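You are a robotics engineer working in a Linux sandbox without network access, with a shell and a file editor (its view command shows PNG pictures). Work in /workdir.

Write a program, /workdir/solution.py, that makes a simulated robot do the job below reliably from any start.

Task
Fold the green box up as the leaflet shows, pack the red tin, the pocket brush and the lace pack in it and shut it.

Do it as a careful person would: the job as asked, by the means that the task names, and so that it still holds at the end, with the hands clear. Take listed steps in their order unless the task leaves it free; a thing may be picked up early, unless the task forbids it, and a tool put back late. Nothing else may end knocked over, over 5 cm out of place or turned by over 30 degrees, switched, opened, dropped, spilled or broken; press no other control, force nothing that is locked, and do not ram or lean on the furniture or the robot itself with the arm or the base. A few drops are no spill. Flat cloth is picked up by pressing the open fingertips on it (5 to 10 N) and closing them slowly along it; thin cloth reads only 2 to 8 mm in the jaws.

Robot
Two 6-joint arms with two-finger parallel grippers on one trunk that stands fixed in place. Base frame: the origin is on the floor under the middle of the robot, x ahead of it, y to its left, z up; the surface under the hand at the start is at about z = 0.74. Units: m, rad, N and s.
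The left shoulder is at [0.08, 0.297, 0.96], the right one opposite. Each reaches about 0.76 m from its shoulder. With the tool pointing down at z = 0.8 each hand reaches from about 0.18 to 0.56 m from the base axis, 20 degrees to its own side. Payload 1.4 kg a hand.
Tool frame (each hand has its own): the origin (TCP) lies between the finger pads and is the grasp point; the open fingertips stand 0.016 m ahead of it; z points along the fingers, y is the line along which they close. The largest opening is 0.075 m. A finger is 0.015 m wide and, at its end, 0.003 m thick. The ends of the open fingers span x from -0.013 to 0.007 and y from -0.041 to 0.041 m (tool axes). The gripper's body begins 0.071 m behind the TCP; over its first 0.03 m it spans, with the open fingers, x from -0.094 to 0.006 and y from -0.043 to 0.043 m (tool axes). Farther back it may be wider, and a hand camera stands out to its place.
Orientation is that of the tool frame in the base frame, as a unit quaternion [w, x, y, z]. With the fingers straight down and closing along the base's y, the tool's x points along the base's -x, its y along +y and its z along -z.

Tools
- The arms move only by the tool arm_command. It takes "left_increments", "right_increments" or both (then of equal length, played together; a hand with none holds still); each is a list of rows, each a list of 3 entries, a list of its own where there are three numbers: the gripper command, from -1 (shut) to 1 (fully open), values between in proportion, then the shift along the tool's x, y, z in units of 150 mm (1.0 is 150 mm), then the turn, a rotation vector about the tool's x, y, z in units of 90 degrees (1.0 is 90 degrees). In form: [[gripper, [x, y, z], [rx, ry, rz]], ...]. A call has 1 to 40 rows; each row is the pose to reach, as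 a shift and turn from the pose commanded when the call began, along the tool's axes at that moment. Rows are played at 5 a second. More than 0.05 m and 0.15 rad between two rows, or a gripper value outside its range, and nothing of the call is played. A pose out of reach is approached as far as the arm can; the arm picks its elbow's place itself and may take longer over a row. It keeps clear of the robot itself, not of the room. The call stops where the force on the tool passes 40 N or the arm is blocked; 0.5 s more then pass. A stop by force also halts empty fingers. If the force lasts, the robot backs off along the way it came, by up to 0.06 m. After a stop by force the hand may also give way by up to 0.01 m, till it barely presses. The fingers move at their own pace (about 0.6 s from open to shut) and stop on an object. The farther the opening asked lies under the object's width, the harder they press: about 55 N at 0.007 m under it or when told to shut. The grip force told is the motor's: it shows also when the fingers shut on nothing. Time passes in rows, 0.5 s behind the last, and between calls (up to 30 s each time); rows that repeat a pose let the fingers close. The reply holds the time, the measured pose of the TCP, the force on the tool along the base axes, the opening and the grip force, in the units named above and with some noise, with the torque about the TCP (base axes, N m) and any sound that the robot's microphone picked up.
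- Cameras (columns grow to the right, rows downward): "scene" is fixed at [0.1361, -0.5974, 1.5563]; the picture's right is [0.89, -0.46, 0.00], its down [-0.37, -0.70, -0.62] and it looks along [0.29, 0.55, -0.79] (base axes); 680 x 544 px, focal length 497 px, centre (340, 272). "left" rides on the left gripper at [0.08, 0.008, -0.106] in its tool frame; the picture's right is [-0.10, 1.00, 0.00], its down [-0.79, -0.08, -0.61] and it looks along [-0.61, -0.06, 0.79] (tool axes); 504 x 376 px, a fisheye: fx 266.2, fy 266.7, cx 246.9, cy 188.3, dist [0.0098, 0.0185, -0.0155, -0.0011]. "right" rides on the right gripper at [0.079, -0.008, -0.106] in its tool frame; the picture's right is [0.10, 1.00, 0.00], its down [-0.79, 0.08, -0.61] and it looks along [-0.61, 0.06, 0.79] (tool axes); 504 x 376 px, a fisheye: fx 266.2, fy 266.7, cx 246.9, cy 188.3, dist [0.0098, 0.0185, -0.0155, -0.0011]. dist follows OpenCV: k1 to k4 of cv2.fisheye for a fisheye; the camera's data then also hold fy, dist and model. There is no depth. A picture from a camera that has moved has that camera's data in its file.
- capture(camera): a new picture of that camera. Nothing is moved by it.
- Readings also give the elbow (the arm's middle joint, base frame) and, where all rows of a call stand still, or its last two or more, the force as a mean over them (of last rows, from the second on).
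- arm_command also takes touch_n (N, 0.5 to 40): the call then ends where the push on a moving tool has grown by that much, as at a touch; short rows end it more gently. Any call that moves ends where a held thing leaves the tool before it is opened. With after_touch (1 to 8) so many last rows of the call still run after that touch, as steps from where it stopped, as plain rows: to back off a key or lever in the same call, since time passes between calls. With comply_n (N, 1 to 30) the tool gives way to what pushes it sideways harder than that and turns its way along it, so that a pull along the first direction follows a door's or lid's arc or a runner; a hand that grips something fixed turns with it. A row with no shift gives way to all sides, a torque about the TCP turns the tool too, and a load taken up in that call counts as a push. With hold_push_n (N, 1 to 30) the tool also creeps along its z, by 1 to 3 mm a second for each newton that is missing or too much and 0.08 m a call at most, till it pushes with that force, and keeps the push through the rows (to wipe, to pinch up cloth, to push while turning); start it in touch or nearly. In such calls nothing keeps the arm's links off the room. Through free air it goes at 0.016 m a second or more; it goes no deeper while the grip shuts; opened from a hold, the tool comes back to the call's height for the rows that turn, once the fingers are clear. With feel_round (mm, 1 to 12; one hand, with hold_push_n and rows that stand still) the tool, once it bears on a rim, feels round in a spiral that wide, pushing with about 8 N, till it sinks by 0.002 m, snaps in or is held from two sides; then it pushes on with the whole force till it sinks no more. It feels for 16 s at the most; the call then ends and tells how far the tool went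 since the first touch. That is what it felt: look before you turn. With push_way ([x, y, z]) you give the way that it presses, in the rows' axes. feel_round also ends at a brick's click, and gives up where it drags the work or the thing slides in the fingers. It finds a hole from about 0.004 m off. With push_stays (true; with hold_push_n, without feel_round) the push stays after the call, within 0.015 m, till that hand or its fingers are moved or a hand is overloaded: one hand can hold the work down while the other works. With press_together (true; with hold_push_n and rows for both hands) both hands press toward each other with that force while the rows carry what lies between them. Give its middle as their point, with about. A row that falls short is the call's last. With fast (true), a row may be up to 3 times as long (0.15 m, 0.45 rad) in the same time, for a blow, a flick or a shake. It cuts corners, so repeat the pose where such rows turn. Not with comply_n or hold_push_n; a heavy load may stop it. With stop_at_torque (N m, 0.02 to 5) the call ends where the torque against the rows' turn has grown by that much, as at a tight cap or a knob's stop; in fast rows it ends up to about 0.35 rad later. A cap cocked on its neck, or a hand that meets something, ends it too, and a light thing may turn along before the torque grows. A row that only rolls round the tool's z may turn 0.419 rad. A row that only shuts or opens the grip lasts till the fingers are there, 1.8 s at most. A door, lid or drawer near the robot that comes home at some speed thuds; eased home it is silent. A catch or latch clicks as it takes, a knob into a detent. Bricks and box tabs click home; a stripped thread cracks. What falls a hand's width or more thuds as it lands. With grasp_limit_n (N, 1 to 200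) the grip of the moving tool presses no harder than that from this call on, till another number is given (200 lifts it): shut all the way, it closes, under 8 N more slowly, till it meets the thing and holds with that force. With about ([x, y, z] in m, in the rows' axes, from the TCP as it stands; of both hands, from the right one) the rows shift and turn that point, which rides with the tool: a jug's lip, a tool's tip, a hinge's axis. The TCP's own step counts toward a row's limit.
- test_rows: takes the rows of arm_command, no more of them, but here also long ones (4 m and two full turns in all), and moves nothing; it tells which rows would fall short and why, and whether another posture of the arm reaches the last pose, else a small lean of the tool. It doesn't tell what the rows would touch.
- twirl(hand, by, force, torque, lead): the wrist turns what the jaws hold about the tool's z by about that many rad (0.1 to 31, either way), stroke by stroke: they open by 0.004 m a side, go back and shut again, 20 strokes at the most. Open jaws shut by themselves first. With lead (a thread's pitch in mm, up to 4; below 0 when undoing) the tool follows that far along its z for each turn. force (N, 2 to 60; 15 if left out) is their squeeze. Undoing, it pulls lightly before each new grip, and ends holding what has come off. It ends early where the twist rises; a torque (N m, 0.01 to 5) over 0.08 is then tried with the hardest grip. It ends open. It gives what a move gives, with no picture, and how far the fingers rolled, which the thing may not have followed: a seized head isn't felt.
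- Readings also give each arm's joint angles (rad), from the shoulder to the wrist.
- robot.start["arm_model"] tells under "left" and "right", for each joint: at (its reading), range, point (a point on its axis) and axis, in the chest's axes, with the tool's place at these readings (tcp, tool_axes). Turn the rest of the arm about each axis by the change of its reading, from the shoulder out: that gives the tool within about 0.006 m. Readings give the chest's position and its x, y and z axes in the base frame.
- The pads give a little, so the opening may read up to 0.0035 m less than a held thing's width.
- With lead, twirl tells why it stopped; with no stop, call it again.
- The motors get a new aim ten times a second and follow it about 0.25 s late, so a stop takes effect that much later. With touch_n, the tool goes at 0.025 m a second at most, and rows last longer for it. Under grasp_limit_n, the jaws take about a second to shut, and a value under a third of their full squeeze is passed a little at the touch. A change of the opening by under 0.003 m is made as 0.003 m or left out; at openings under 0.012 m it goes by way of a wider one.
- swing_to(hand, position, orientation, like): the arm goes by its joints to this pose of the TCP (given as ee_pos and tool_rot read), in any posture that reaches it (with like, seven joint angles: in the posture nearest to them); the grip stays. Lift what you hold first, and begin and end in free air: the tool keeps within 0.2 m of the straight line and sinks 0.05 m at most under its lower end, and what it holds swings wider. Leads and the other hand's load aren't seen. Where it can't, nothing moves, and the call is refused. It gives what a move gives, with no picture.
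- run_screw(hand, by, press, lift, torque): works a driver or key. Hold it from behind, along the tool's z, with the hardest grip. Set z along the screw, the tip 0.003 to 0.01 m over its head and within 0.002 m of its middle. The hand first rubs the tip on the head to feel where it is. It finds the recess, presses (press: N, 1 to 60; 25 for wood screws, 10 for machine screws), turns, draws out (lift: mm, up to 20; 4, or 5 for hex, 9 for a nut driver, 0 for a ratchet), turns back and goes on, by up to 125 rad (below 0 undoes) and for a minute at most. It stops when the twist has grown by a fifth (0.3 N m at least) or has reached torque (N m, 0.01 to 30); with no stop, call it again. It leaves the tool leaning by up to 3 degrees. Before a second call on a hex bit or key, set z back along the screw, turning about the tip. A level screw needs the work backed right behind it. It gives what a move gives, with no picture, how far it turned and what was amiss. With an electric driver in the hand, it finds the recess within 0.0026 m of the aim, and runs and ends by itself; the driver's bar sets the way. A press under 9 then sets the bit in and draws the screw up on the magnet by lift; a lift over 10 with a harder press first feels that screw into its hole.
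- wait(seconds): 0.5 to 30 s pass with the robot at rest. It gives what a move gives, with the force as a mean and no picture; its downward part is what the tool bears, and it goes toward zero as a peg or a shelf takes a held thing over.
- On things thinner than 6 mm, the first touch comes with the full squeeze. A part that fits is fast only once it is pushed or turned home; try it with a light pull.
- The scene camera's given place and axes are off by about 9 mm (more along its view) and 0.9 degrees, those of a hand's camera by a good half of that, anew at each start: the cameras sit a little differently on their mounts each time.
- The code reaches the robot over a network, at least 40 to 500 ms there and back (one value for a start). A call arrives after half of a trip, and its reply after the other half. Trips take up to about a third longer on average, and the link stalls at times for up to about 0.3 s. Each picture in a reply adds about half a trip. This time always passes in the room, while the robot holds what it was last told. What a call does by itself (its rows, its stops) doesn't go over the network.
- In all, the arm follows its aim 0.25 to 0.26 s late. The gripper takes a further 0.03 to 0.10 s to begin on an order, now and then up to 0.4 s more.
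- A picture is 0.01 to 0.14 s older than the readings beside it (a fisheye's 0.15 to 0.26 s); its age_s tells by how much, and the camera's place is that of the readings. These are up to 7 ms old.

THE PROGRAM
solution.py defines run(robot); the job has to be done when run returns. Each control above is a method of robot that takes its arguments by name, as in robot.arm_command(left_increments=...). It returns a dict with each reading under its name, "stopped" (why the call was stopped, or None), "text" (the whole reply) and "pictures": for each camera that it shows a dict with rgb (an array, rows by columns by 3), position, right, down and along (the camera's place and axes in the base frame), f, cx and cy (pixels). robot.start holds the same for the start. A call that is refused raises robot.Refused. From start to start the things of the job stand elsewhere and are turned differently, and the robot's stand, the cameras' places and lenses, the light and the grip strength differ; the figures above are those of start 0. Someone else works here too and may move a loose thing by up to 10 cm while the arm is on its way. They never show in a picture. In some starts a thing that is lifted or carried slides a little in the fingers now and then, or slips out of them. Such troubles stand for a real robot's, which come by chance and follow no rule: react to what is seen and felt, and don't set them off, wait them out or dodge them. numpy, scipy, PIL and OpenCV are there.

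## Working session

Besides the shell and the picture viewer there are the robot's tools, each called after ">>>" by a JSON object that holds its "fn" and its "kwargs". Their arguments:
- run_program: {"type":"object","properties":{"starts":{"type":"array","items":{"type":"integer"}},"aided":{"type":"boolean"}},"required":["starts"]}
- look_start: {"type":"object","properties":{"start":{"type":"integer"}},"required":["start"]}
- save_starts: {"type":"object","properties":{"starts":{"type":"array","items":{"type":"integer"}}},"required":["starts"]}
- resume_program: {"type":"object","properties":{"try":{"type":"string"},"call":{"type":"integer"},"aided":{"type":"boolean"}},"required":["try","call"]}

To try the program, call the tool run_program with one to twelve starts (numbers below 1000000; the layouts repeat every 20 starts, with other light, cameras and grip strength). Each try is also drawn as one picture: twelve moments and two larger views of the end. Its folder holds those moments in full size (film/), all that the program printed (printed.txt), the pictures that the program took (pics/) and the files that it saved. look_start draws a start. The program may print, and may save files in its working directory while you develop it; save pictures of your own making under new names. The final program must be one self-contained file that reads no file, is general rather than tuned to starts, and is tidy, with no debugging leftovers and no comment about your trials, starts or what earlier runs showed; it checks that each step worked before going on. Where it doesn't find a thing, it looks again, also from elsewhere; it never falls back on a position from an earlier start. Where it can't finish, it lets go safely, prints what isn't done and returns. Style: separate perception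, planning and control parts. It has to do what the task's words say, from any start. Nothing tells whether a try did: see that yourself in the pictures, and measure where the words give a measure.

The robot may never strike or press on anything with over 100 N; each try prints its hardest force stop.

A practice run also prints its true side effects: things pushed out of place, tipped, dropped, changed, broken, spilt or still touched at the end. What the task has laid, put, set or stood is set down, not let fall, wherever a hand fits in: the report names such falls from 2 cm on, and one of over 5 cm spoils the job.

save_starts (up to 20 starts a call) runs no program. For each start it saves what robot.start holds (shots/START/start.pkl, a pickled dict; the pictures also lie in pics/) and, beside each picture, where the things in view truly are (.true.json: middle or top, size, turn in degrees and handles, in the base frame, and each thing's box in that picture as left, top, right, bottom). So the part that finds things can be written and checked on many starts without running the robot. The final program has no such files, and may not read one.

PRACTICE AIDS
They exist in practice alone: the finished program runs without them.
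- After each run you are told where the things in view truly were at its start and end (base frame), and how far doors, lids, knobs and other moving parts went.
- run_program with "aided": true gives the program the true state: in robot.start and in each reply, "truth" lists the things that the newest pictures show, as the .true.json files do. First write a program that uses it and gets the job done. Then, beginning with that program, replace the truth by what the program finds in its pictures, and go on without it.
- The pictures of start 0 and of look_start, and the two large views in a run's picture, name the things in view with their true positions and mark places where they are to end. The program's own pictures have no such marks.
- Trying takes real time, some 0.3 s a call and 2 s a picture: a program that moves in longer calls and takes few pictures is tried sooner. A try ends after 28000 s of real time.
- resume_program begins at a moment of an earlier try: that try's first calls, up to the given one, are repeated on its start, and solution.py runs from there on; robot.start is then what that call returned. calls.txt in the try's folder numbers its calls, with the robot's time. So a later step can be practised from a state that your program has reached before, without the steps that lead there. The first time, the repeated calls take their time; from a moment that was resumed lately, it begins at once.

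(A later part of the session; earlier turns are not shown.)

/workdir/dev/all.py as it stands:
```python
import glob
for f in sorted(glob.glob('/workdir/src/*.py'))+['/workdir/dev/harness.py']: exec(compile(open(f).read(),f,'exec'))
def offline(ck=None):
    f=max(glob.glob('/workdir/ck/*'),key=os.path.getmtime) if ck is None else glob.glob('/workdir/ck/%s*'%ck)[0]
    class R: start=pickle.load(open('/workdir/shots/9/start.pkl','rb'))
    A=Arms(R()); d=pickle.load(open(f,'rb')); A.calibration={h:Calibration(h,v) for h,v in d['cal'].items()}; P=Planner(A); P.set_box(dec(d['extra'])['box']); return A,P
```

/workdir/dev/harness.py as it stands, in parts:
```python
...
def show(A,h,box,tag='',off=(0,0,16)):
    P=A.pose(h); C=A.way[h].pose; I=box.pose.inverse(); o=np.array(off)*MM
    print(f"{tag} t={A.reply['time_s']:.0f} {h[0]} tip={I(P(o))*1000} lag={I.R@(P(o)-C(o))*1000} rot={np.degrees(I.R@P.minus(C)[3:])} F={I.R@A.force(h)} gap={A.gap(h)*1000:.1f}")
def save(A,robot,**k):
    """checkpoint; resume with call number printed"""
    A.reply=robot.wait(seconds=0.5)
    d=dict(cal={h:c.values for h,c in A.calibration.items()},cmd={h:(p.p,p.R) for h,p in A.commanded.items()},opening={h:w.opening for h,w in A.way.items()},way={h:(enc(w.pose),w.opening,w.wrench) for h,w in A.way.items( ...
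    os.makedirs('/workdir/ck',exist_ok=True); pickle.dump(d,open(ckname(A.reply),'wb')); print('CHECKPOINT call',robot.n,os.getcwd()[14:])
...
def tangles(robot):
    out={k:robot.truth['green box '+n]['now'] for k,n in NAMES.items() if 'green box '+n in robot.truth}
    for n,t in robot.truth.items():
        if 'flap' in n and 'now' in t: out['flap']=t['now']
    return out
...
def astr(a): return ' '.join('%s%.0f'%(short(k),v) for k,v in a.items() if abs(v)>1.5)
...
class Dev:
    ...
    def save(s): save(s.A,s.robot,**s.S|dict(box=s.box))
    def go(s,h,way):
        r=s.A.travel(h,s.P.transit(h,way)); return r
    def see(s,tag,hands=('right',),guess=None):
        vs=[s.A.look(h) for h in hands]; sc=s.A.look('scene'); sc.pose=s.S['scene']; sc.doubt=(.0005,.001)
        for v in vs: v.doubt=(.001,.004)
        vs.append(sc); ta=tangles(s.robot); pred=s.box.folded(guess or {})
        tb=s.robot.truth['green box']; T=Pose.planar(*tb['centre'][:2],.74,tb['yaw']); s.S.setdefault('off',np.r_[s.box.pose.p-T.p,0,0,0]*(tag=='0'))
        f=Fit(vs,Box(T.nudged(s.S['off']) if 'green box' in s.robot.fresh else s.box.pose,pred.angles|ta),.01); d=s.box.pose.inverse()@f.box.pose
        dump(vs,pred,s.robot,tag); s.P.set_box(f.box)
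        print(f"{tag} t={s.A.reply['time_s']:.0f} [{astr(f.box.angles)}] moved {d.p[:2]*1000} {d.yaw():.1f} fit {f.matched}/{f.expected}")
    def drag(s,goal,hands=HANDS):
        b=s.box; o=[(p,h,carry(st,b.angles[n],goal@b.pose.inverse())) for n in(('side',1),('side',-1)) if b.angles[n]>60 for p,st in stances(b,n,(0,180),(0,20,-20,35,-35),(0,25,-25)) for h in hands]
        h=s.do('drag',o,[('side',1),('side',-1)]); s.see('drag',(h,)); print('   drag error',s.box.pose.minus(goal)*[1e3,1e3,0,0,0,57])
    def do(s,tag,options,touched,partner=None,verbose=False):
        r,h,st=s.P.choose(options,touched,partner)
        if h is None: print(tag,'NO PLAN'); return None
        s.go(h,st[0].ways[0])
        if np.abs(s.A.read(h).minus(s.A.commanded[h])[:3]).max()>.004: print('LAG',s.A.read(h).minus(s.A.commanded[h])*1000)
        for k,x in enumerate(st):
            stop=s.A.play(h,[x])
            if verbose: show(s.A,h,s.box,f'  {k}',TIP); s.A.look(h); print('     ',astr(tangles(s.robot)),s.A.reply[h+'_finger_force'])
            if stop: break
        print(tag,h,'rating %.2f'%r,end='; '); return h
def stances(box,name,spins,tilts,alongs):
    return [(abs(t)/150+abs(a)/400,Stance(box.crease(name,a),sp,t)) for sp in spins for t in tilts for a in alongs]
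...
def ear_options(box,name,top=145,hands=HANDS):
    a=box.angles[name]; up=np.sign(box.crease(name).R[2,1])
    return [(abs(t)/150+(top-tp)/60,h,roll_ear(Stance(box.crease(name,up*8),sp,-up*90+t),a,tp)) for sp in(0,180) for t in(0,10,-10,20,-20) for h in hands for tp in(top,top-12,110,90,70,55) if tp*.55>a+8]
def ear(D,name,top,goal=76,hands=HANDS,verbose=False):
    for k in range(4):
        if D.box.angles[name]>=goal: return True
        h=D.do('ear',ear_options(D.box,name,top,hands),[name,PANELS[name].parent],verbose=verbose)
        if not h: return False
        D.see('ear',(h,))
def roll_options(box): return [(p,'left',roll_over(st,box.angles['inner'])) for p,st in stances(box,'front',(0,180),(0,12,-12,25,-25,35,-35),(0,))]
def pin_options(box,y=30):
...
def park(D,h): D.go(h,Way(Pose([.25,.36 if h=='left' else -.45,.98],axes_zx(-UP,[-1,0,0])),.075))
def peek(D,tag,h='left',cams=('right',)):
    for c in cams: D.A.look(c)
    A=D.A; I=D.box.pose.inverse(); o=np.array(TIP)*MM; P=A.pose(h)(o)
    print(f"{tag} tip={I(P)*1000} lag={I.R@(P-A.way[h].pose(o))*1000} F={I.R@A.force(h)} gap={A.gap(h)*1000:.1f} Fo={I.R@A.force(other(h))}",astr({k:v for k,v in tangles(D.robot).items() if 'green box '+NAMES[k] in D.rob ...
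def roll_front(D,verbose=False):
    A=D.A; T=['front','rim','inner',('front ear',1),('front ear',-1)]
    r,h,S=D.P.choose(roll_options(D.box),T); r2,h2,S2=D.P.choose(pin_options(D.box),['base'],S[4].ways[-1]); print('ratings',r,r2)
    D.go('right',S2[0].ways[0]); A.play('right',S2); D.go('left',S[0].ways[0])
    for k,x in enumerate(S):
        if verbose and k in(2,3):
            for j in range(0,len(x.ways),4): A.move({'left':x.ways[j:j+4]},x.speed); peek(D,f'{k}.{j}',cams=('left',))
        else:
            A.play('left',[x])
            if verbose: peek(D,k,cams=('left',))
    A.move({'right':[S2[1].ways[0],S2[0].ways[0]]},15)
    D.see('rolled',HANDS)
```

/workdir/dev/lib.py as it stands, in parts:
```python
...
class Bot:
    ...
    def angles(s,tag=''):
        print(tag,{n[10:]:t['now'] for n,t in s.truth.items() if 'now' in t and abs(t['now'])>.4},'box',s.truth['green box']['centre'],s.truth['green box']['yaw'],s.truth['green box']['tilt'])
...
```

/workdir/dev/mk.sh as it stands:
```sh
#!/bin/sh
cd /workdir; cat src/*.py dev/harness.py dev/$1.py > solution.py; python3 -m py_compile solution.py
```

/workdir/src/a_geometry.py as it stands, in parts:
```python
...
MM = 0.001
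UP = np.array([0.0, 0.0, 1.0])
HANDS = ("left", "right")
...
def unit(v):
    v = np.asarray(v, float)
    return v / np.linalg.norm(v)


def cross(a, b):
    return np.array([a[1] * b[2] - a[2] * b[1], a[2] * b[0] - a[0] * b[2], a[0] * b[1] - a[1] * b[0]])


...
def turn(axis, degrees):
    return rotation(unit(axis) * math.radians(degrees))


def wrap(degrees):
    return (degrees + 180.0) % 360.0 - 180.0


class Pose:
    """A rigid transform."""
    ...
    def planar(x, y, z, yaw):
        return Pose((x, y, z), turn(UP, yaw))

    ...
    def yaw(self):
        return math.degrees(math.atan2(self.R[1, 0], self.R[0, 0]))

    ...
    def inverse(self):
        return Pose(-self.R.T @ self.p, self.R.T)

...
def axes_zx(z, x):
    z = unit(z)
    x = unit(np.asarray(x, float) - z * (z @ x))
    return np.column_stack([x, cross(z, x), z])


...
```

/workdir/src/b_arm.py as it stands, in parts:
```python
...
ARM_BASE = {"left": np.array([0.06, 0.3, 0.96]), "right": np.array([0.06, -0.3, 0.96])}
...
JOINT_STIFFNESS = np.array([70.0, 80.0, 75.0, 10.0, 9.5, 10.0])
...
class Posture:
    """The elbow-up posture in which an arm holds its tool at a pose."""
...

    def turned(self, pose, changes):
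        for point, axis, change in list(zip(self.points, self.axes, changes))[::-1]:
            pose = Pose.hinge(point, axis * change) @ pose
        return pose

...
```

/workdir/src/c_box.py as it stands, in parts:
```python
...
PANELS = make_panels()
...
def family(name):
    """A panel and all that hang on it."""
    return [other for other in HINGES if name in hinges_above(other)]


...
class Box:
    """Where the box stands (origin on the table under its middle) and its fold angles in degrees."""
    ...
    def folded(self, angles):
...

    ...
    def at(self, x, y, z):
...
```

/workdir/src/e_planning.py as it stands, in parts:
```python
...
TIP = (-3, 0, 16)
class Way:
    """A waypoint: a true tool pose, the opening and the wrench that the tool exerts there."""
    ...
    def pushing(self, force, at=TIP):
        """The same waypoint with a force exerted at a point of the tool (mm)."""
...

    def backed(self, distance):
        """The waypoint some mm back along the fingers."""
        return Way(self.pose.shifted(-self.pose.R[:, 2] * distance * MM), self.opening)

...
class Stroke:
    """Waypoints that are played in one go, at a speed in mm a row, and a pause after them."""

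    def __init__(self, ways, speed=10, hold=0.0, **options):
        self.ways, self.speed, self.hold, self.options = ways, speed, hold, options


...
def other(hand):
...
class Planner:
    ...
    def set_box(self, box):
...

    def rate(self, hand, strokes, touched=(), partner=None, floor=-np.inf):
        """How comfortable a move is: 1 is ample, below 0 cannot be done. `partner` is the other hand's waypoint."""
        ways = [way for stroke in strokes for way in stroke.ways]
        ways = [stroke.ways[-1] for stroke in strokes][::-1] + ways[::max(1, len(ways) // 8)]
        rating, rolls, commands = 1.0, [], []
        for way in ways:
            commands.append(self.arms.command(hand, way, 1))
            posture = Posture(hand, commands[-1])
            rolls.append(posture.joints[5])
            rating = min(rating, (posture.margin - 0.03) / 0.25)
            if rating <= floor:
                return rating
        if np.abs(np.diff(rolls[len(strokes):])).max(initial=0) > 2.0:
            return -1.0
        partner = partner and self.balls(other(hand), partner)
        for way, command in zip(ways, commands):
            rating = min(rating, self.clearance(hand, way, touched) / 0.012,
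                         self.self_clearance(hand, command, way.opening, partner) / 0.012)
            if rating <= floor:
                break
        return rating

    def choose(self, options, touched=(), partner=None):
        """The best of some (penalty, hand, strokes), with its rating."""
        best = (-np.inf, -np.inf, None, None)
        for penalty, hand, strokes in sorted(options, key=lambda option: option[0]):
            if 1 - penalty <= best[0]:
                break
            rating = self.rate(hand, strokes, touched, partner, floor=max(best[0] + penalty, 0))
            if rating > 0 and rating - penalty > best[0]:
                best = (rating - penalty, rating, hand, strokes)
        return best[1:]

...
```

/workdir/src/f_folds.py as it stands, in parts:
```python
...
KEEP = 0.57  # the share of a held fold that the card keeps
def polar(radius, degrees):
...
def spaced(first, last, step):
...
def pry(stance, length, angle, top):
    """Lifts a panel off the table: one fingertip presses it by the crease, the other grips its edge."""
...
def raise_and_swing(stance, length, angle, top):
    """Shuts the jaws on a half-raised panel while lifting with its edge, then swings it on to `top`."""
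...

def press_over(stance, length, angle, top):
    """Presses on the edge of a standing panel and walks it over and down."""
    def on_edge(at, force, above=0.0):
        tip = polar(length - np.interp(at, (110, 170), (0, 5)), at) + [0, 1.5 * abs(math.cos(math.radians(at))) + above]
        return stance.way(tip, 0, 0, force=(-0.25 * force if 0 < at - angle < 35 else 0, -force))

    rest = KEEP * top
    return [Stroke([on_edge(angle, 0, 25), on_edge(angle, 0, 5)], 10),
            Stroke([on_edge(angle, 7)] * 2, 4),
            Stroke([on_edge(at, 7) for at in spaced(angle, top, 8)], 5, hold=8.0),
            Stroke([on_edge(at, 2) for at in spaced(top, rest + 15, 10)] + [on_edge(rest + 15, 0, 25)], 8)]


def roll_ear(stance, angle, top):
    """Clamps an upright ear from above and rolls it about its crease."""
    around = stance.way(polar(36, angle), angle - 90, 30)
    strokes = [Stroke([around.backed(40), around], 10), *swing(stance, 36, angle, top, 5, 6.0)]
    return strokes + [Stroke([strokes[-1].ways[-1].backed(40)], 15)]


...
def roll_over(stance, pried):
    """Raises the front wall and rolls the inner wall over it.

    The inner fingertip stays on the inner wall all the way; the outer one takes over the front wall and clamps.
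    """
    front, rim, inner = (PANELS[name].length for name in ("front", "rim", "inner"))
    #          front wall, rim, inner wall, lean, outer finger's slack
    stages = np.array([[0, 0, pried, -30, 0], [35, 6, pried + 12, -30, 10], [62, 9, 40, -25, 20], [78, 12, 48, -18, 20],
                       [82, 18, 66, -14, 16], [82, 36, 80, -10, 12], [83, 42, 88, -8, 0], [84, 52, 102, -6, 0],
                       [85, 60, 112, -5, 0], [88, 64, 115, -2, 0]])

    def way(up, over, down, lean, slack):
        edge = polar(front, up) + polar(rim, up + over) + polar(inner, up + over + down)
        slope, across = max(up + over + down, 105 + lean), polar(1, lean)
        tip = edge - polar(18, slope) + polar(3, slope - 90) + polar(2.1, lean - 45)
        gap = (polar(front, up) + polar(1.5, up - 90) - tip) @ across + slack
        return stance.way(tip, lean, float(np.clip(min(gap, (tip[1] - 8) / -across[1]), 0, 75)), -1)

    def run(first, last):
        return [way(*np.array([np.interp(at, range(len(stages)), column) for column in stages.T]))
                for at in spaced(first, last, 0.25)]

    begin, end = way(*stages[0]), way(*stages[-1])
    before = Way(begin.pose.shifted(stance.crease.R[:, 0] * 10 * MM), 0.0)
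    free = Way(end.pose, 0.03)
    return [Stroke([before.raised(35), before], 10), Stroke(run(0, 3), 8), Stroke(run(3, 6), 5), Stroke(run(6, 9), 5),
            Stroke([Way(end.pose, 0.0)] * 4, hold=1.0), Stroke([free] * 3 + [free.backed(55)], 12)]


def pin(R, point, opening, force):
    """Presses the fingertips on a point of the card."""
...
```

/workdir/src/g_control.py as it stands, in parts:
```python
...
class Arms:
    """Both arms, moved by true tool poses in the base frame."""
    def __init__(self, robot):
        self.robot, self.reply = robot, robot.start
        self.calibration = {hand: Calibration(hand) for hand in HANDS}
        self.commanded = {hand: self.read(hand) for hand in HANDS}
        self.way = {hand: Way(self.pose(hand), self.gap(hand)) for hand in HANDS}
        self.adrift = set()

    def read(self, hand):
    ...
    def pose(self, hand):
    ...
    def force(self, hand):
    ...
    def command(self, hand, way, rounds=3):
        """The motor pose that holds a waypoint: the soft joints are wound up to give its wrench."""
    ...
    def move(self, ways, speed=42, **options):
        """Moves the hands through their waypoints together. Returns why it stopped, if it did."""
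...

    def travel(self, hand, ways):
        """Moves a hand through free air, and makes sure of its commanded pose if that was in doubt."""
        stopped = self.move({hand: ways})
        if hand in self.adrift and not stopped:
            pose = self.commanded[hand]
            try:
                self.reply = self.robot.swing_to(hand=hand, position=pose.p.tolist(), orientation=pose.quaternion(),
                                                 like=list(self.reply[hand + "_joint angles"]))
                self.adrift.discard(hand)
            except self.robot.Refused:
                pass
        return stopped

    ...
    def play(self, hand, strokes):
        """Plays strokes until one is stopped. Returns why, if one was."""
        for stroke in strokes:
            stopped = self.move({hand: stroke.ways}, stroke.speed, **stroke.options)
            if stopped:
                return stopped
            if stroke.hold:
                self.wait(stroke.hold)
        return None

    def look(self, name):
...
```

```bash
cd /workdir; cut -c1-220 runs/014_start14/printed.txt | tail -22; cut -c1-200 runs/015_start14/printed.txt | tail -12
```

```text
nearest ck /workdir/ck/182.4_0.249_0.398_0.979_0.454_-0.168_0.763.pkl
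  ! 84 arm_command right hand out of reach, approached as far as the arm can: row 5 (row 5: joint 4 at its end (1 is at the shoulder); short by 0.004 m and 0.105 rad)
at 90 [-4.7 -1.4  5.1] [-28.3 -24.2   9. ]  TRUE {'lse': 95} [0.352, -0.155, 0.741] 174.0 0
free [1.9 0.6 0. ] [-1.1  0.9  4. ]  TRUE {'lse': 62} [0.356, -0.151, 0.742] 175.0 0
at 90 [-2.5 -2.1  6.3] [ 10.2 -16.3  -2. ]  TRUE {'lse': 96} [0.356, -0.152, 0.741] 174.0 0
held [-2.5 -2.1  6.3] [ 10.2 -16.3  -2. ]  TRUE {'lse': 96} [0.356, -0.152, 0.741] 174.0 0
free [ 0.7  0.2 -1. ] [2.5 7.2 2. ]  TRUE {'lse': 62} [0.356, -0.15, 0.742] 175.0 0
at 120 [2.9 4.3 9.3] [-21.  -14.6  32. ]  TRUE {'lse': 126} [0.355, -0.152, 0.741] 174.0 0
free [2.7 1.1 0.8] [ 1.6  5.1 -2. ]  TRUE {'lse': 68} [0.357, -0.151, 0.742] 174.0 0
at 120 [-3.1 -0.9  1.8] [ 26.  -13.1  12. ]  TRUE {'lse': 126} [0.353, -0.153, 0.741] 175.0 0
held [-3.1 -0.9  1.8] [ 26.  -13.1  12. ]  TRUE {'lse': 126} [0.353, -0.153, 0.741] 175.0 0
free [1.  0.8 0. ] [ 1.7  4.1 -2. ]  TRUE {'lse': 75} [0.355, -0.15, 0.742] 174.0 0
at 140 [-2.1 -1.5  8.5] [  14.3 -112.2  -22. ]  TRUE {'lse': 142, 'lfer': -9, 'lber': -9} [0.351, -0.149, 0.742] 176.0 0
free [ 1.3 -0.3  0.4] [-2.4  5.8 -1. ]  TRUE {'lse': 80, 'lfer': -1, 'lber': -1} [0.354, -0.146, 0.742] 174.0 0
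at 155 [ 1.8  7.1 23.8] [ -87.1 -367.4   87. ]  TRUE {'rse': 4, 'fwl': 1, 'bwl': 1, 'lse': 154, 'lfer': -46, 'lber': -46} [0.359, -0.146, 0.749] 175.0 4
free [0.7 0.7 0.9] [0.3 9.  0. ]  TRUE {'rse': 1, 'lse': 86, 'lfer': -29, 'lber': -29} [0.356, -0.147, 0.742] 174.0 0
CHECKPOINT call 118 014_start14
nearest ck /workdir/ck/182.4_0.249_0.398_0.979_0.454_-0.168_0.763.pkl
free 66.8; 
free 70.2; 
free 72.0; 
at 129.7; held 129.7; free 76.8; 
at 129.6; held 129.6; free 76.8; 
at 129.4; held 129.4; free 76.8; 
```

```bash
cd /workdir
python3 - <<'E'
s=open('src/g_control.py').read()
s=s.replace('''    def travel(self''','''    def follow(self, hand, ways, speed, limit, **options):
        """Moves a hand from waypoint to waypoint, adding the force (up to `limit`) that keeps its tips on the path."""
        tip = np.array(TIP) * MM
        for way in ways:
            stopped = self.move({hand: [way.pushing(self.effort[hand])]}, speed, **options)
            if stopped:
                return stopped
            goal = way.pose(tip)
            effort = self.effort[hand] + 0.8 * Posture(hand, self.read(hand)).stiffness(goal) @ (goal - self.pose(hand)(tip))
            self.effort[hand] = effort * min(1.0, limit / np.linalg.norm(effort))
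        return None

    def travel(self''')
s=s.replace("        self.adrift = set()\n","        self.effort = {hand: np.zeros(3) for hand in HANDS}\n        self.adrift = set()\n")
s=s.replace('''        for stroke in strokes:
            stopped = self.move({hand: stroke.ways}, stroke.speed, **stroke.options)
''','''        for stroke in strokes:
            if stroke.firm:
                stopped = self.follow(hand, stroke.ways, stroke.speed, stroke.firm, **stroke.options)
            else:
                stopped, self.effort[hand] = self.move({hand: stroke.ways}, stroke.speed, **stroke.options), np.zeros(3)
''')
open('src/g_control.py','w').write(s)
s=open('src/e_planning.py').read()
s=s.replace('''    """Waypoints that are played in one go, at a speed in mm a row, and a pause after them."""

    def __init__(self, ways, speed=10, hold=0.0, **options):
        self.ways, self.speed, self.hold, self.options = ways, speed, hold, options''','''    """Waypoints played at a speed in mm a row, and a pause after them. A firm stroke may use so many N to keep its path."""

    def __init__(self, ways, speed=10, hold=0.0, firm=0.0, **options):
        self.ways, self.speed, self.hold, self.firm, self.options = ways, speed, hold, firm, options''')
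open('src/e_planning.py','w').write(s)
s=open('src/b_arm.py').read()
s=s.replace('''    def turned(self''','''    def stiffness(self, point):
        """The force that it takes to hold a point of the tool off its place, per metre."""
        jacobian = np.array([cross(axis, point - origin) for origin, axis in zip(self.points, self.axes)])
        return np.linalg.inv(jacobian.T @ (jacobian / JOINT_STIFFNESS[:, None]) + np.eye(3) / 2000)

    def turned(self''')
open('src/b_arm.py','w').write(s)
E
cat > dev/t2.py <<'E'
exec(open('/workdir/dev/all.py').read())
A,P=offline('16'); box=P.box; print(box.pose.p,astr(box.angles))
for s in(1,-1):
    n=('side',s); L=57.9
    print(P.choose([(p,h,press_over(st,L,81,151)) for p,st in stances(box,n,(90,-90),(0,20,-20),(0,20,-20)) for h in HANDS],family(n))[:2])
    print(P.choose([(p,h,press_over(st,L,81,151)) for p,st in stances(box,n,(0,180),(0,20,-20),(0,20,-20)) for h in HANDS],family(n))[:2])
    P.set_box(box.folded({n:23}))
    print([P.choose([(p,h,raise_and_swing(st,L,23,t)) for p,st in stances(box,n,(0,180),(0,20,-20,35,-35),(0,25,-25)) for h in HANDS],family(n))[:2] for t in(140,152)])
    P.set_box(box)
w=Way(Pose([.38,-.2,.78],axes_zx(-UP,[-1,0,0])),0); print(Posture('right',w.pose).stiffness(w.pose.p))
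E
ls -t ck | head -12; python3 dev/t2.py
```

```text
365.9_0.330_-0.146_0.841_0.373_-0.255_0.822.pkl
367.6_0.340_-0.135_0.829_0.374_-0.253_0.845.pkl
374.3_0.341_-0.140_0.836_0.345_-0.259_0.816.pkl
318.5_0.249_0.398_0.979_0.417_-0.109_0.834.pkl
277.2_0.249_0.398_0.979_0.453_-0.012_0.790.pkl
275.9_0.249_0.398_0.979_0.453_-0.013_0.790.pkl
244.6_0.249_0.398_0.979_0.326_-0.219_0.837.pkl
169.3_0.249_0.398_0.979_0.309_-0.138_0.821.pkl
115.2_0.249_0.398_0.979_0.506_-0.202_0.825.pkl
261.8_0.281_0.188_0.987_0.387_-0.133_0.820.pkl
260.5_0.281_0.188_0.987_0.387_-0.133_0.820.pkl
301.6_0.281_0.186_0.985_0.327_-0.150_0.806.pkl
[ 0.4 -0.2  0.7] s+81 s-81
(1.0, 'right')
(1.0, 'right')
[(0.9487313346678478, 'right'), (-inf, None)]
(0.926699023816553, 'right')
(1.0, 'right')
[(1.0, 'right'), (-inf, None)]
[[120.7 -18.7 -21. ]
 [-18.7 188.4 -24.1]
 [-21.  -24.1 448.1]]
```

```bash
cd /workdir; python3 - <<'E'
s=open('src/f_folds.py').read()
i=s.index("def press_over"); j=s.index("def roll_ear")
s=s[:i]+'''def press_over(stance, length, angle, top):
    """Presses on the edge of a standing panel and walks it over and down."""
    def on_edge(at, force, above=0.0):
        tip = polar(length, at) + [0, 1.5 * abs(math.cos(math.radians(at))) + above]
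        return stance.way(tip, 0, 0, force=(-0.25 * force if 0 < at - angle < 35 else 0, -force))

    rest = KEEP * top
    return [Stroke([on_edge(angle, 0, 25), on_edge(angle, 0, 5)], 10),
            Stroke([on_edge(angle, 6)] * 2, 4),
            Stroke([on_edge(at, 6) for at in [*spaced(angle, top, 12)[1:], top, top]], 6, hold=9.0, firm=8),
            Stroke([on_edge(at, 2) for at in spaced(top, rest + 15, 10)] + [on_edge(rest + 15, 0, 25)], 8)]


'''+s[j:]
s=s.replace("Stroke(run(0, 3), 8), Stroke(run(3, 6), 5), Stroke(run(6, 9), 5)","Stroke(run(0, 3), 8, firm=8), Stroke(run(3, 6), 5, firm=14), Stroke(run(6, 9), 5, firm=18)").replace("for at in spaced(first, last, 0.25)","for at in spaced(first, last, 0.34)")
open('src/f_folds.py','w').write(s)
s=open('dev/harness.py').read()
s=s.replace("for j in range(0,len(x.ways),4): A.move({'left':x.ways[j:j+4]},x.speed); peek(","for j in range(1,len(x.ways),2): A.follow('left',x.ways[j:j+2],x.speed,x.firm); peek(")
s=s.replace("Fo={I.R@A.force(other(h))}","eff={I.R@A.effort[h]}")
s=s.replace("if verbose: show(s.A,h,s.box,f'  {k}',TIP); s.A.look(h); print('     ',astr(tangles(s.robot)),s.A.reply[h+'_finger_force'])","if verbose: peek(s,f'  {k}',h,(h,))")
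open('dev/harness.py','w').write(s)
E
cat > dev/x1.py <<'E'
def run(robot):
    D=Dev(robot); A=D.A
    for s in(1,-1):
        n=('side',s)
        h=D.do('press',[(p,h,press_over(st,57.9,D.box.angles[n],151)) for p,st in stances(D.box,n,(90,-90),(0,20,-20),(0,20,-20)) for h in HANDS],family(n),verbose=True)
        D.see('press',(h,))
    D.save()
    if min(D.box.angles['side',s] for s in(1,-1))<85: return
    for n in (('back ear',1),('back ear',-1),('front ear',1)): ear(D,n,145)
    D.drag(Pose.planar(.36,-.195,.74,190),('right',))
    for n in (('front ear',-1),('back ear',1),('back ear',-1),('front ear',1)): ear(D,n,145)
    n='inner'; box=D.box
    o=[(p+(50-t)/60+.2*(h=='right'),h,pry(st,PANELS[n].length,0,t)) for p,st in stances(box,n,(0,180),(0,15,-15),(0,)) for h in HANDS for t in(50,42,35)]
    park(D,'right'); h=D.do('pry',o,['inner','rim']); D.see('pry',(h,)); D.save()
E
sh dev/mk.sh x1
```

```text
(no output)
```

>>> {"fn": "resume_program", "kwargs": {"try": "021_start14", "call": 83, "aided": true}}

```text
start 14: the program ran to its end; ended at 236 s after 39 calls; force stops 0; side effects: none; picture: runs/027_start14/film.png
truly, at the start (base frame, m): green box middle [0.362, -0.159, 0.741], turned 175.0 degrees; red tin middle [0.261, 0.217, 0.757], turned -117.0 degrees; green box inside top [0.362, -0.161, 0.743], turned 175.0 degrees; pocket brush middle [0.337, 0.178, 0.758], turned -117.0 degrees; lace pack middle [0.408, 0.142, 0.756], turned -117.0 degrees; goods board middle [0.328, 0.183, 0.744], turned -117.0 degrees; green box right side middle [0.242, -0.148, 0.741], turned to -0.0 degrees (shut 90.0, open 0.0); green box right front ear middle [0.252, -0.041, 0.741], turned to -0.0 degrees (shut 90.0, open 0.0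); green box front wall middle [0.373, -0.049, 0.741], turned to -0.0 degrees (shut 90.0, open 0.0); green box right back ear middle [0.232, -0.255, 0.741], turned to 0.0 degrees (shut 90.0, open 0.0); green box back wall middle [0.352, -0.269, 0.741], turned to -0.0 degrees (shut 90.0, open 0.0); green box wall top middle [0.376, -0.017, 0.741], turned to -0.0 degrees (shut 90.0, open 0.0); green box inner wall middle [0.379, 0.015, 0.741], turned to -0.0 degrees (shut 90.0, open 0.0); green box left side middle [0.482, -0.171, 0.741], turned to 0.0 degrees (shut 90.0, open 0.0); green box left front ear middle [0.492, -0.063, 0.741], turned to -0.0 degrees (shut 90.0, open 0.0); green box left back ear middle [0.472, -0.278, 0.741], turned to 0.0 degrees (shut 90.0, open 0.0)
truly, at the end (base frame, m): green box middle [0.407, -0.163, 0.742], turned 166.0 degrees; red tin middle [0.261, 0.217, 0.757], turned -117.0 degrees; green box inside top [0.407, -0.164, 0.743], turned 166.0 degrees; pocket brush middle [0.337, 0.178, 0.758], turned -117.0 degrees; lace pack middle [0.408, 0.142, 0.756], turned -117.0 degrees; green box left side middle [0.498, -0.185, 0.771], turned to 84.7 degrees (shut 90.0, open 0.0); green box left back ear middle [0.473, -0.29, 0.77], turned to -1.1 degrees (shut 90.0, open 0.0); green box left front ear middle [0.525, -0.081, 0.77], turned to -1.1 degrees (shut 90.0, open 0.0); green box back wall middle [0.38, -0.27, 0.741], turned to -0.0 degrees (shut 90.0, open 0.0); green box front wall middle [0.434, -0.055, 0.742], turned to 0.0 degrees (shut 90.0, open 0.0); green box right side middle [0.317, -0.14, 0.771], turned to 87.4 degrees (shut 90.0, open 0.0); green box wall top middle [0.441, -0.024, 0.742], turned to -0.0 degrees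 (shut 90.0, open 0.0); green box right back ear middle [0.286, -0.243, 0.77], turned to -11.4 degrees (shut 90.0, open 0.0); green box right front ear middle [0.337, -0.035, 0.77], turned to -11.2 degrees (shut 90.0, open 0.0); green box left lid wing middle [0.46, -0.402, 0.742], turned to 0.2 degrees (shut 90.0, open 0.0); green box inner wall middle [0.449, 0.007, 0.742], turned to 0.0 degrees (shut 90.0, open 0.0)
truly, parts that move: green box right side turns from 90 (shut) to 0 (open) degrees: -0 at the start, -0 to 146.9 on the way, 87.4 at the end; green box right front ear turns from 90 (shut) to 0 (open) degrees: -0 at the start, -25.1 to -0 on the way, -11.2 at the end; green box front wall turns from 90 (shut) to 0 (open) degrees: -0 at the start, -0 to -0 on the way, 0 at the end; green box right back ear turns from 90 (shut) to 0 (open) degrees: 0 at the start, -25.4 to 0 on the way, -11.4 at the end; green box back wall turns from 90 (shut) to 0 (open) degrees: -0 at the start, -0 to -0 on the way, -0 at the end; green box wall top turns from 90 (shut) to 0 (open) degrees: -0 at the start, -0 to -0 on the way, -0 at the end; green box inner wall turns from 90 (shut) to 0 (open) degrees: -0 at the start, -0 to -0 on the way, 0 at the end; green box left side turns from 90 (shut) to 0 (open) degrees: 0 at the start, 0 to 142 on the way, 84.7 at the end
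  0 tip=[100.3  -1.1  66.7] lag=[ 0.1 -1.1  2.7] F=[-0.8 -0.1  2.2] gap=0.0 eff=[0. 0. 0.] s+81 s-81
  1 tip=[101.8   1.   59. ] lag=[1.6 1.  0. ] F=[1.4 0.5 5.5] gap=0.0 eff=[0. 0. 0.] s+80 s-81
  2 tip=[43.2  0.3 34. ] lag=[2.3 0.3 3.2] F=[ 1.   2.2 11.2] gap=0.0 eff=[-0.7 -1.4 -7.3] s+147 fe+-25 be+-25 s-81
  3 tip=[81.4  1.7 80.4] lag=[ 1.   1.7 -3.2] F=[ 2.6  3.  -1. ] gap=0.0 eff=[0. 0. 0.] s+88 fe+-11 be+-11 s-81
press right rating 1.00; press t=201 [s+88 fe+-11 be+-11 s-81] moved [0.5 0.7] -0.1 fit 426/500
  0 tip=[-101.6   18.6   65.7] lag=[-1.2 -1.4  1.7] F=[-1.9 -0.4  1. ] gap=0.0 eff=[0. 0. 0.] s+88 be+-11 s-81
  1 tip=[-106.1   19.2   56.5] lag=[-5.7 -0.8 -2.5] F=[-1.3  1.8  5. ] gap=0.0 eff=[0. 0. 0.] s+88 be+-11 s-73
  2 tip=[-44.   19.3  36.7] lag=[-3.2 -0.7  5.9] F=[ 0.6 -0.1  9.8] gap=0.0 eff=[-1.  -0.2 -4.4] s+88 fe+-11 be+-11 s-142 fe--12 be--12
  3 tip=[-79.2  19.6  77.7] lag=[ 1.2 -0.4 -5.9] F=[ 0.1 -0.6 -1.3] gap=0.0 eff=[0. 0. 0.] s+87 fe+-11 be+-11 s-85
press right rating 0.97; press t=233 [s+87 fe+-11 be+-11 s-85] moved [0.8 0.4] 0.1 fit 287/352
CHECKPOINT call 122 027_start14
```

```bash
cd /workdir; python3 - <<'E'
s=open('src/g_control.py').read()
i=s.index("        tip = np.array(TIP) * MM"); j=s.index("    def travel(self")
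s=s[:i]+'''        tip = np.array(TIP) * MM
        for count, way in enumerate(ways + ways[-1:] * (6 if settle else 0)):
            stopped = self.move({hand: [way.pushing(self.effort[hand])]}, speed, **options)
            if stopped:
                return stopped
            goal = way.pose(tip)
            error = goal - self.pose(hand)(tip)
            spent = np.linalg.norm(self.effort[hand]) > 0.99 * limit
            if count >= len(ways) - 1 and (np.linalg.norm(error) < settle * MM or spent):
                break
            effort = self.effort[hand] + 0.8 * Posture(hand, self.read(hand)).stiffness(goal) @ error
            self.effort[hand] = effort * min(1.0, limit / np.linalg.norm(effort))
        return None

'''+s[j:]
s=s.replace("def follow(self, hand, ways, speed, limit, **options)","def follow(self, hand, ways, speed, limit, settle=0.0, **options)")
open('src/g_control.py','w').write(s)
s=open('src/f_folds.py').read()
s=s.replace("force=(-0.25 * force if 0 < at - angle < 35 else 0, -force))","force=(-0.25 * force if at < 115 else 0, -force))")
s=s.replace("""            Stroke([on_edge(angle, 6)] * 2, 4),
            Stroke([on_edge(at, 6) for at in [*spaced(angle, top, 12)[1:], top, top]], 6, hold=9.0, firm=8),""","""            Stroke([on_edge(angle, 0), on_edge(angle + 2, 5)], 4),
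            Stroke([on_edge(at, np.interp(at, (110, 150), (5, 8))) for at in spaced(angle, top, 12)[1:]], 6, hold=9.0,
                   firm=10, settle=1.2),""")
s=s.replace("Stroke([on_edge(at, 2) for at in spaced(top, rest + 15, 10)] + [on_edge(rest + 15, 0, 25)], 8)]","Stroke([on_edge(at, 0) for at in spaced(top, rest + 15, 10)] + [on_edge(rest + 15, 0, 25)], 8)]")
open('src/f_folds.py','w').write(s)
E
sed -i 's/n\],151)/n],150)/' dev/x1.py; sh dev/mk.sh x1
```

```text
(no output)
```

>>> {"fn": "resume_program", "kwargs": {"try": "027_start14", "call": 122, "aided": true}}

```text
start 14: the program ran to its end; ended at 476 s after 107 calls; force stops 0; side effects: none; picture: runs/028_start14/film.png
truly, at the start (base frame, m): green box middle [0.362, -0.159, 0.741], turned 175.0 degrees; red tin middle [0.261, 0.217, 0.757], turned -117.0 degrees; green box inside top [0.362, -0.161, 0.743], turned 175.0 degrees; pocket brush middle [0.337, 0.178, 0.758], turned -117.0 degrees; lace pack middle [0.408, 0.142, 0.756], turned -117.0 degrees; goods board middle [0.328, 0.183, 0.744], turned -117.0 degrees; green box right side middle [0.242, -0.148, 0.741], turned to -0.0 degrees (shut 90.0, open 0.0); green box right front ear middle [0.252, -0.041, 0.741], turned to -0.0 degrees (shut 90.0, open 0.0); green box front wall middle [0.373, -0.049, 0.741], turned to -0.0 degrees (shut 90.0, open 0.0); green box right back ear middle [0.232, -0.255, 0.741], turned to 0.0 degrees (shut 90.0, open 0.0); green box back wall middle [0.352, -0.269, 0.741], turned to -0.0 degrees (shut 90.0, open 0.0); green box wall top middle [0.376, -0.017, 0.741], turned to -0.0 degrees (shut 90.0, open 0.0); green box inner wall middle [0.379, 0.015, 0.741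], turned to -0.0 degrees (shut 90.0, open 0.0); green box left side middle [0.482, -0.171, 0.741], turned to 0.0 degrees (shut 90.0, open 0.0); green box left front ear middle [0.492, -0.063, 0.741], turned to -0.0 degrees (shut 90.0, open 0.0); green box left back ear middle [0.472, -0.278, 0.741], turned to 0.0 degrees (shut 90.0, open 0.0)
truly, at the end (base frame, m): green box middle [0.42, -0.234, 0.742], turned -138.0 degrees; red tin middle [0.261, 0.217, 0.757], turned -117.0 degrees; green box inside top [0.421, -0.236, 0.743], turned -138.0 degrees; pocket brush middle [0.337, 0.178, 0.758], turned -117.0 degrees; lace pack middle [0.408, 0.142, 0.756], turned -117.0 degrees; green box inner wall middle [0.305, -0.104, 0.749], turned to 15.8 degrees (shut 90.0, open 0.0); green box wall top middle [0.325, -0.127, 0.742], turned to -0.3 degrees (shut 90.0, open 0.0); green box front wall middle [0.347, -0.152, 0.742], turned to 0.0 degrees (shut 90.0, open 0.0); green box right front ear middle [0.319, -0.216, 0.771], turned to 84.1 degrees (shut 90.0, open 0.0); green box left front ear middle [0.415, -0.13, 0.773], turned to 82.9 degrees (shut 90.0, open 0.0); green box right side middle [0.351, -0.296, 0.771], turned to 88.3 degrees (shut 90.0, open 0.0); green box left side middle [0.491, -0.172, 0.771], turned to 84.5 degrees (shut 90.0, open 0.0); green box right back ear middle [0.428, -0.339, 0.771], turned to 79.4 degrees (shut 90.0, open 0.0); green box left back ear middle [0.523, -0.252, 0.773], turned to 83.8 degrees (shut 90.0, open 0.0); green box back wall middle [0.494, -0.317, 0.741], turned to 0.0 degrees (shut 90.0, open 0.0); goods board middle [0.328, 0.183, 0.744], turned -117.0 degrees
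truly, parts that move: green box right side turns from 90 (shut) to 0 (open) degrees: -0 at the start, -0 to 149 on the way, 88.3 at the end; green box right front ear turns from 90 (shut) to 0 (open) degrees: -0 at the start, -31.3 to 143.4 on the way, 84.1 at the end; green box front wall turns from 90 (shut) to 0 (open) degrees: -0 at the start, -0.1 to 0.8 on the way, 0 at the end; green box right back ear turns from 90 (shut) to 0 (open) degrees: 0 at the start, -31.8 to 136.1 on the way, 79.4 at the end; green box back wall turns from 90 (shut) to 0 (open) degrees: -0 at the start, -0.2 to -0 on the way, 0 at the end; green box wall top turns from 90 (shut) to 0 (open) degrees: -0 at the start, -0.3 to 3.5 on the way, -0.3 at the end; green box inner wall turns from 90 (shut) to 0 (open) degrees: -0 at the start, -0 to 35.9 on the way, 15.8 at the end; green box left side turns from 90 (shut) to 0 (open) degrees: 0 at the start, 0 to 146.7 on the way, 84.5 at the end
  0 tip=[93.2  0.9 67.4] lag=[-0.9  0.9  3. ] F=[-0.8 -0.1  1.8] gap=0.0 eff=[0. 0. 0.] s+87 fe+-11 be+-11 s-85
  1 tip=[89.8  0.9 59.6] lag=[-2.3  0.9  0.2] F=[2.5 1.5 4.2] gap=0.0 eff=[0. 0. 0.] s+89 fe+-11 be+-11 s-85
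  2 tip=[42.7  0.9 32. ] lag=[1.3 0.9 0.3] F=[ 1.7  1.2 10.3] gap=0.0 eff=[-1. -1. -4.] s+149 fe+-31 be+-32 s-85
  3 tip=[82.4  0.5 81. ] lag=[ 1.5  0.5 -2.7] F=[-0.7 -0.7 -0.5] gap=0.0 eff=[0. 0. 0.] s+89 fe+-16 be+-16 s-85
press right rating 1.00; press t=269 [s+89 fe+-16 be+-16 s-85] moved [ 3.7 -1.4] 0.4 fit 414/494
  0 tip=[-97.4  18.8  67.4] lag=[-0.5 -1.2  3.2] F=[1.9 0.5 1.2] gap=0.0 eff=[0. 0. 0.] s+89 be+-16 s-85
  1 tip=[-92.2  18.9  58.5] lag=[ 2.7 -1.1 -0.9] F=[-1.1 -1.1  3.9] gap=0.0 eff=[0. 0. 0.] s+89 be+-16 s-86
  2 tip=[-41.4  19.7  32.9] lag=[-0.1 -0.3  1.2] F=[ 0.6 -0.6 11.3] gap=0.0 eff=[-0.5 -0.3 -5.8] s+89 fe+-16 be+-16 s-147 fe--25 be--25
  3 tip=[-79.8  19.9  78. ] lag=[ 1.1 -0.1 -5.7] F=[-1.1  0.1 -0.8] gap=0.0 eff=[0. 0. 0.] s+89 fe+-16 be+-16 s-88 fe--11 be--11
press right rating 1.00; press t=304 [s+89 fe+-16 be+-16 s-88 fe--11 be--11] moved [-0.2 -0. ] 0.1 fit 290/392
CHECKPOINT call 169 028_start14
ear right rating 0.54; ear t=332 [s+89 fe+-16 be+80 s-87 fe--11 be--11] moved [ 15.  -11.3] 7.7 fit 342/444
ear right rating 1.00; ear t=358 [s+89 fe+-16 be+80 s-87 fe--11 be-84] moved [-3.6 -2.6] -2.9 fit 293/365
ear right rating 1.00; ear t=385 [s+88 fe+85 be+80 s-87 fe--11 be-84] moved [-2.   3.6] -2.7 fit 341/454
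drag right rating 1.00; drag t=397 [s+88 fe+84 be+80 s-87 fe--11 be-84] moved [25.7 58. ] 19.0 fit 322/423
   drag error [ 0.6  2.5 -0.  -0.  -0.  -1.1]
ear right rating 0.10; ear t=425 [s+88 fe+84 be+80 s-83 fe-57 be-84] moved [-56.   41.7] 33.0 fit 247/335
LAG [-2.3 -1.3 -4.2 -1.3 19.9 -5.3]
ear right rating 1.00; ear t=446 [s+88 fe+84 be+80 s-83 fe-83 be-84] moved [1.6 0.9] 0.7 fit 247/341
pry right rating 0.96; pry t=474 [in16 s+88 fe+84 be+79 s-84 fe-83 be-84] moved [-0.1 -0.4] 0.0 fit 240/306
CHECKPOINT call 229 028_start14
```

```bash
cd /workdir
cut -c1-150 runs/028_start14/calls.txt | sed -n '195,222p'; ls runs/028_start14/film
```

```text
195 392.0 s arm_command
196 393.3 s arm_command
197 395.1 s arm_command
198 397.2 s arm_command
199 397.4 s capture
200 397.8 s capture
201 405.3 s arm_command
202 407.1 s arm_command
203 413.4 s arm_command
204 420.1 s wait
205 423.9 s arm_command
206 425.2 s arm_command
207 425.4 s capture
208 425.8 s capture
209 427.9 s arm_command
210 429.8 s arm_command
211 434.1 s arm_command
212 440.9 s wait
213 444.8 s arm_command
214 446.1 s arm_command
215 446.4 s capture
216 446.7 s capture
217 450.7 s arm_command
218 455.3 s arm_command
219 456.6 s arm_command
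220 460.4 s arm_command
221 461.7 s arm_command
222 462.9 s wait
00_168s.png
01_187s.png
02_229s.png
03_255s.png
04_270s.png
05_300s.png
06_333s.png
07_359s.png
08_386s.png
09_420s.png
10_470s.png
11_476s.png
```

View /workdir/runs/028_start14/film.png

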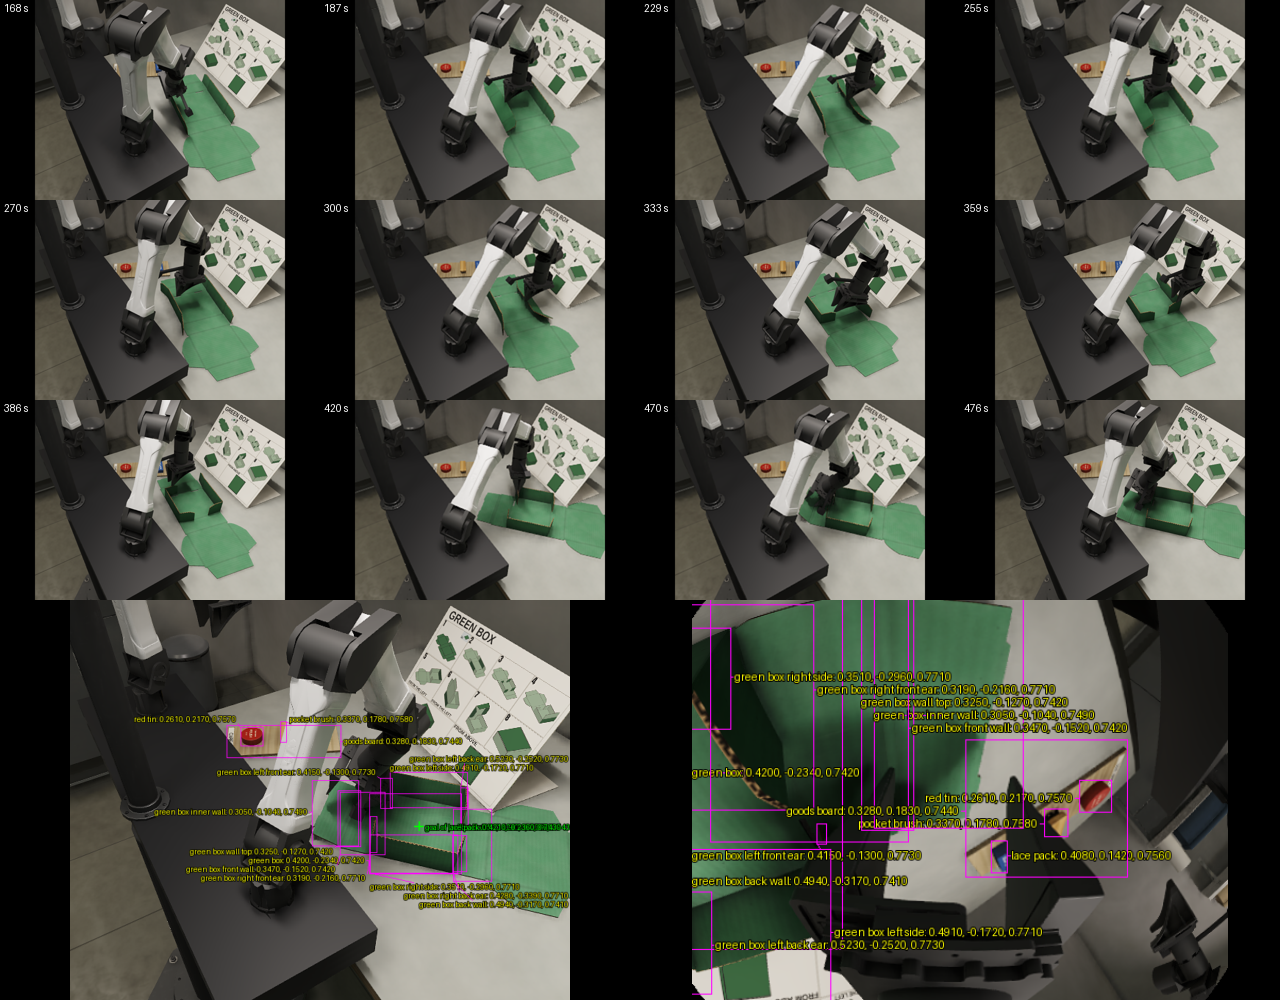

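```bash
cd /workdir; python3 - <<'E'
s=open('src/e_planning.py').read()
s=s.replace('''    def backed(self''','''    def moved(self, shift):
        return Way(shift @ self.pose, self.opening, (self.wrench.reshape(2, 3) @ shift.R.T).ravel())

    def backed(self''')
s=s.replace("def rate(self, hand, strokes, touched=(), partner=None, floor=-np.inf):","def rate(self, hand, strokes, touched=(), partner=None, floor=-np.inf, shift=None):")
s=s.replace('''        rating, rolls, commands = 1.0, [], []
        for way in ways:
            commands.append(self.arms.command(hand, way, 1))
''','''        rating, rolls, commands = 1.0, [], []
        for k, way in enumerate(ways):
            ways[k] = way.moved(shift) if shift else way
            commands.append(self.arms.command(hand, ways[k], 1))
''')
s=s.replace("def choose(self, options, touched=(), partner=None):","def choose(self, options, touched=(), partner=None, least=0.0, shift=None):")
s=s.replace("floor=max(best[0] + penalty, 0))\n            if rating > 0 and","max(best[0] + penalty, least), shift)\n            if rating > least and")
open('src/e_planning.py','w').write(s)
s=open('dev/harness.py').read()
i=s.index('def ear(D'); j=s.index('def roll_options')
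s=s[:i]+'''def steady_options(box,hand,spots,force=7):
    o=[]
    for k,(x,y) in enumerate(spots):
        p=box.at(x,y,3); out=unit((p-ARM_BASE[hand])*[1,1,0])
        for lean in(10,30,45):
            for side in(0,30,-30):
                z=turn(UP,side)@(out*math.sin(math.radians(lean)))-UP*math.cos(math.radians(lean))
                o.append((k/50+abs(lean-25)/200+abs(side)/300,hand,pin(axes_zx(z,-out),p,0,force)))
    return o
def beside(P,options,touched,hand,strokes):
    """best option that keeps clear of the other hand all through its strokes"""
    ways=[w for s in strokes for w in s.ways]; ways=ways[::max(1,len(ways)//6)]
    balls=[P.balls(hand,w) for w in ways]; P2=copy.copy(P); P2.balls=lambda h,w:tuple(map(np.concatenate,zip(*balls)))
    return P2.choose(options,touched,ways[0],least=.2)
def relocate(D,options,touched,least=.6,home=None):
    P=D.P; box=D.box; home=home or box.pose
    if P.choose(options,touched,least=least)[1]: return True
    C=sorted(((x,y,w) for x in np.arange(.33,.46,.02) for y in np.arange(-.26,-.1,.025) for w in range(150,215,10)),key=lambda c:np.hypot(c[0]-home.p[0],c[1]-home.p[1])+abs(wrap(c[2]-home.yaw()))*.003)
    for x,y,w in C:
        G=Pose.planar(x,y,.74,w); P.set_box(Box(G,box.angles))
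        if max(G([[-.088,-.205,0],[.088,-.205,0]])[:,1])>.05: continue
        ok=P.choose(options,touched,least=least+.2,shift=G@box.pose.inverse())[1]
        P.set_box(box)
        if ok: print('relocate',x,y,w); D.drag(G); return True
    P.set_box(box); return False
def ear(D,name,top,goal=76,hands=('right',),verbose=False):
    for k in range(4):
        if D.box.angles[name]>=goal: return True
        T=[name,PANELS[name].parent]
        relocate(D,ear_options(D.box,name,top,hands),T,.5)
        r,h,S=D.P.choose(ear_options(D.box,name,top,hands),T,least=.3)
        if not h: print('NO PLAN'); return False
        o=other(h); r2,h2,S2=beside(D.P,steady_options(D.box,o,[(0,-180),(60,-185),(-60,-185)]),['inner'],h,S)
        if h2: park(D,h); D.go(o,S2[0].ways[0]); D.A.play(o,S2)
        D.go(h,S[0].ways[0]); D.A.play(h,S); print('ear %.2f pin %.2f'%(r,r2),end=' ')
        if h2: D.A.move({o:[S2[1].ways[0],S2[0].ways[0]]},15); park(D,o)
        D.see('ear',(h,))
def pry_options(box,n,hands=HANDS): return [(p+(50-t)/60,h,pry(st,PANELS[n].length,0,t)) for p,st in stances(box,n,(0,180),(0,15,-15),(0,20,-20)) for h in hands for t in(50,42)]
'''+s[j:]
s=s.replace("for tp in(top,top-12,110,90,70,55) if tp*.55>a+8","for tp in(top,top-8,110,90,70) if tp*.55>a+8")
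s=s.replace("""for p,st in stances(b,n,(0,180),(0,20,-20,35,-35),(0,25,-25)) for h in hands]
        h=s.do('drag'""","""for p,st in stances(b,n,(0,180),(0,20,-20,35,-35),(0,25,-25)) for h in hands]
        h=s.do('drag'""")
open('dev/harness.py','w').write(s)
E
cat > dev/x1.py <<'E'
def run(robot):
    D=Dev(robot); A=D.A
    for n in (('back ear',1),('back ear',-1),('front ear',1),('front ear',-1)): ear(D,n,145)
    relocate(D,pry_options(D.box,'inner',('right',)),['inner','rim'])
    h=D.do('pry',pry_options(D.box,'inner',('right',)),['inner','rim']); D.see('pry',(h,))
    T=['front','rim','inner',('front ear',1),('front ear',-1)]
    relocate(D,roll_options(D.box),T); D.save()
    roll_front(D,True); D.save()
E
sh dev/mk.sh x1
```

```text
(no output)
```

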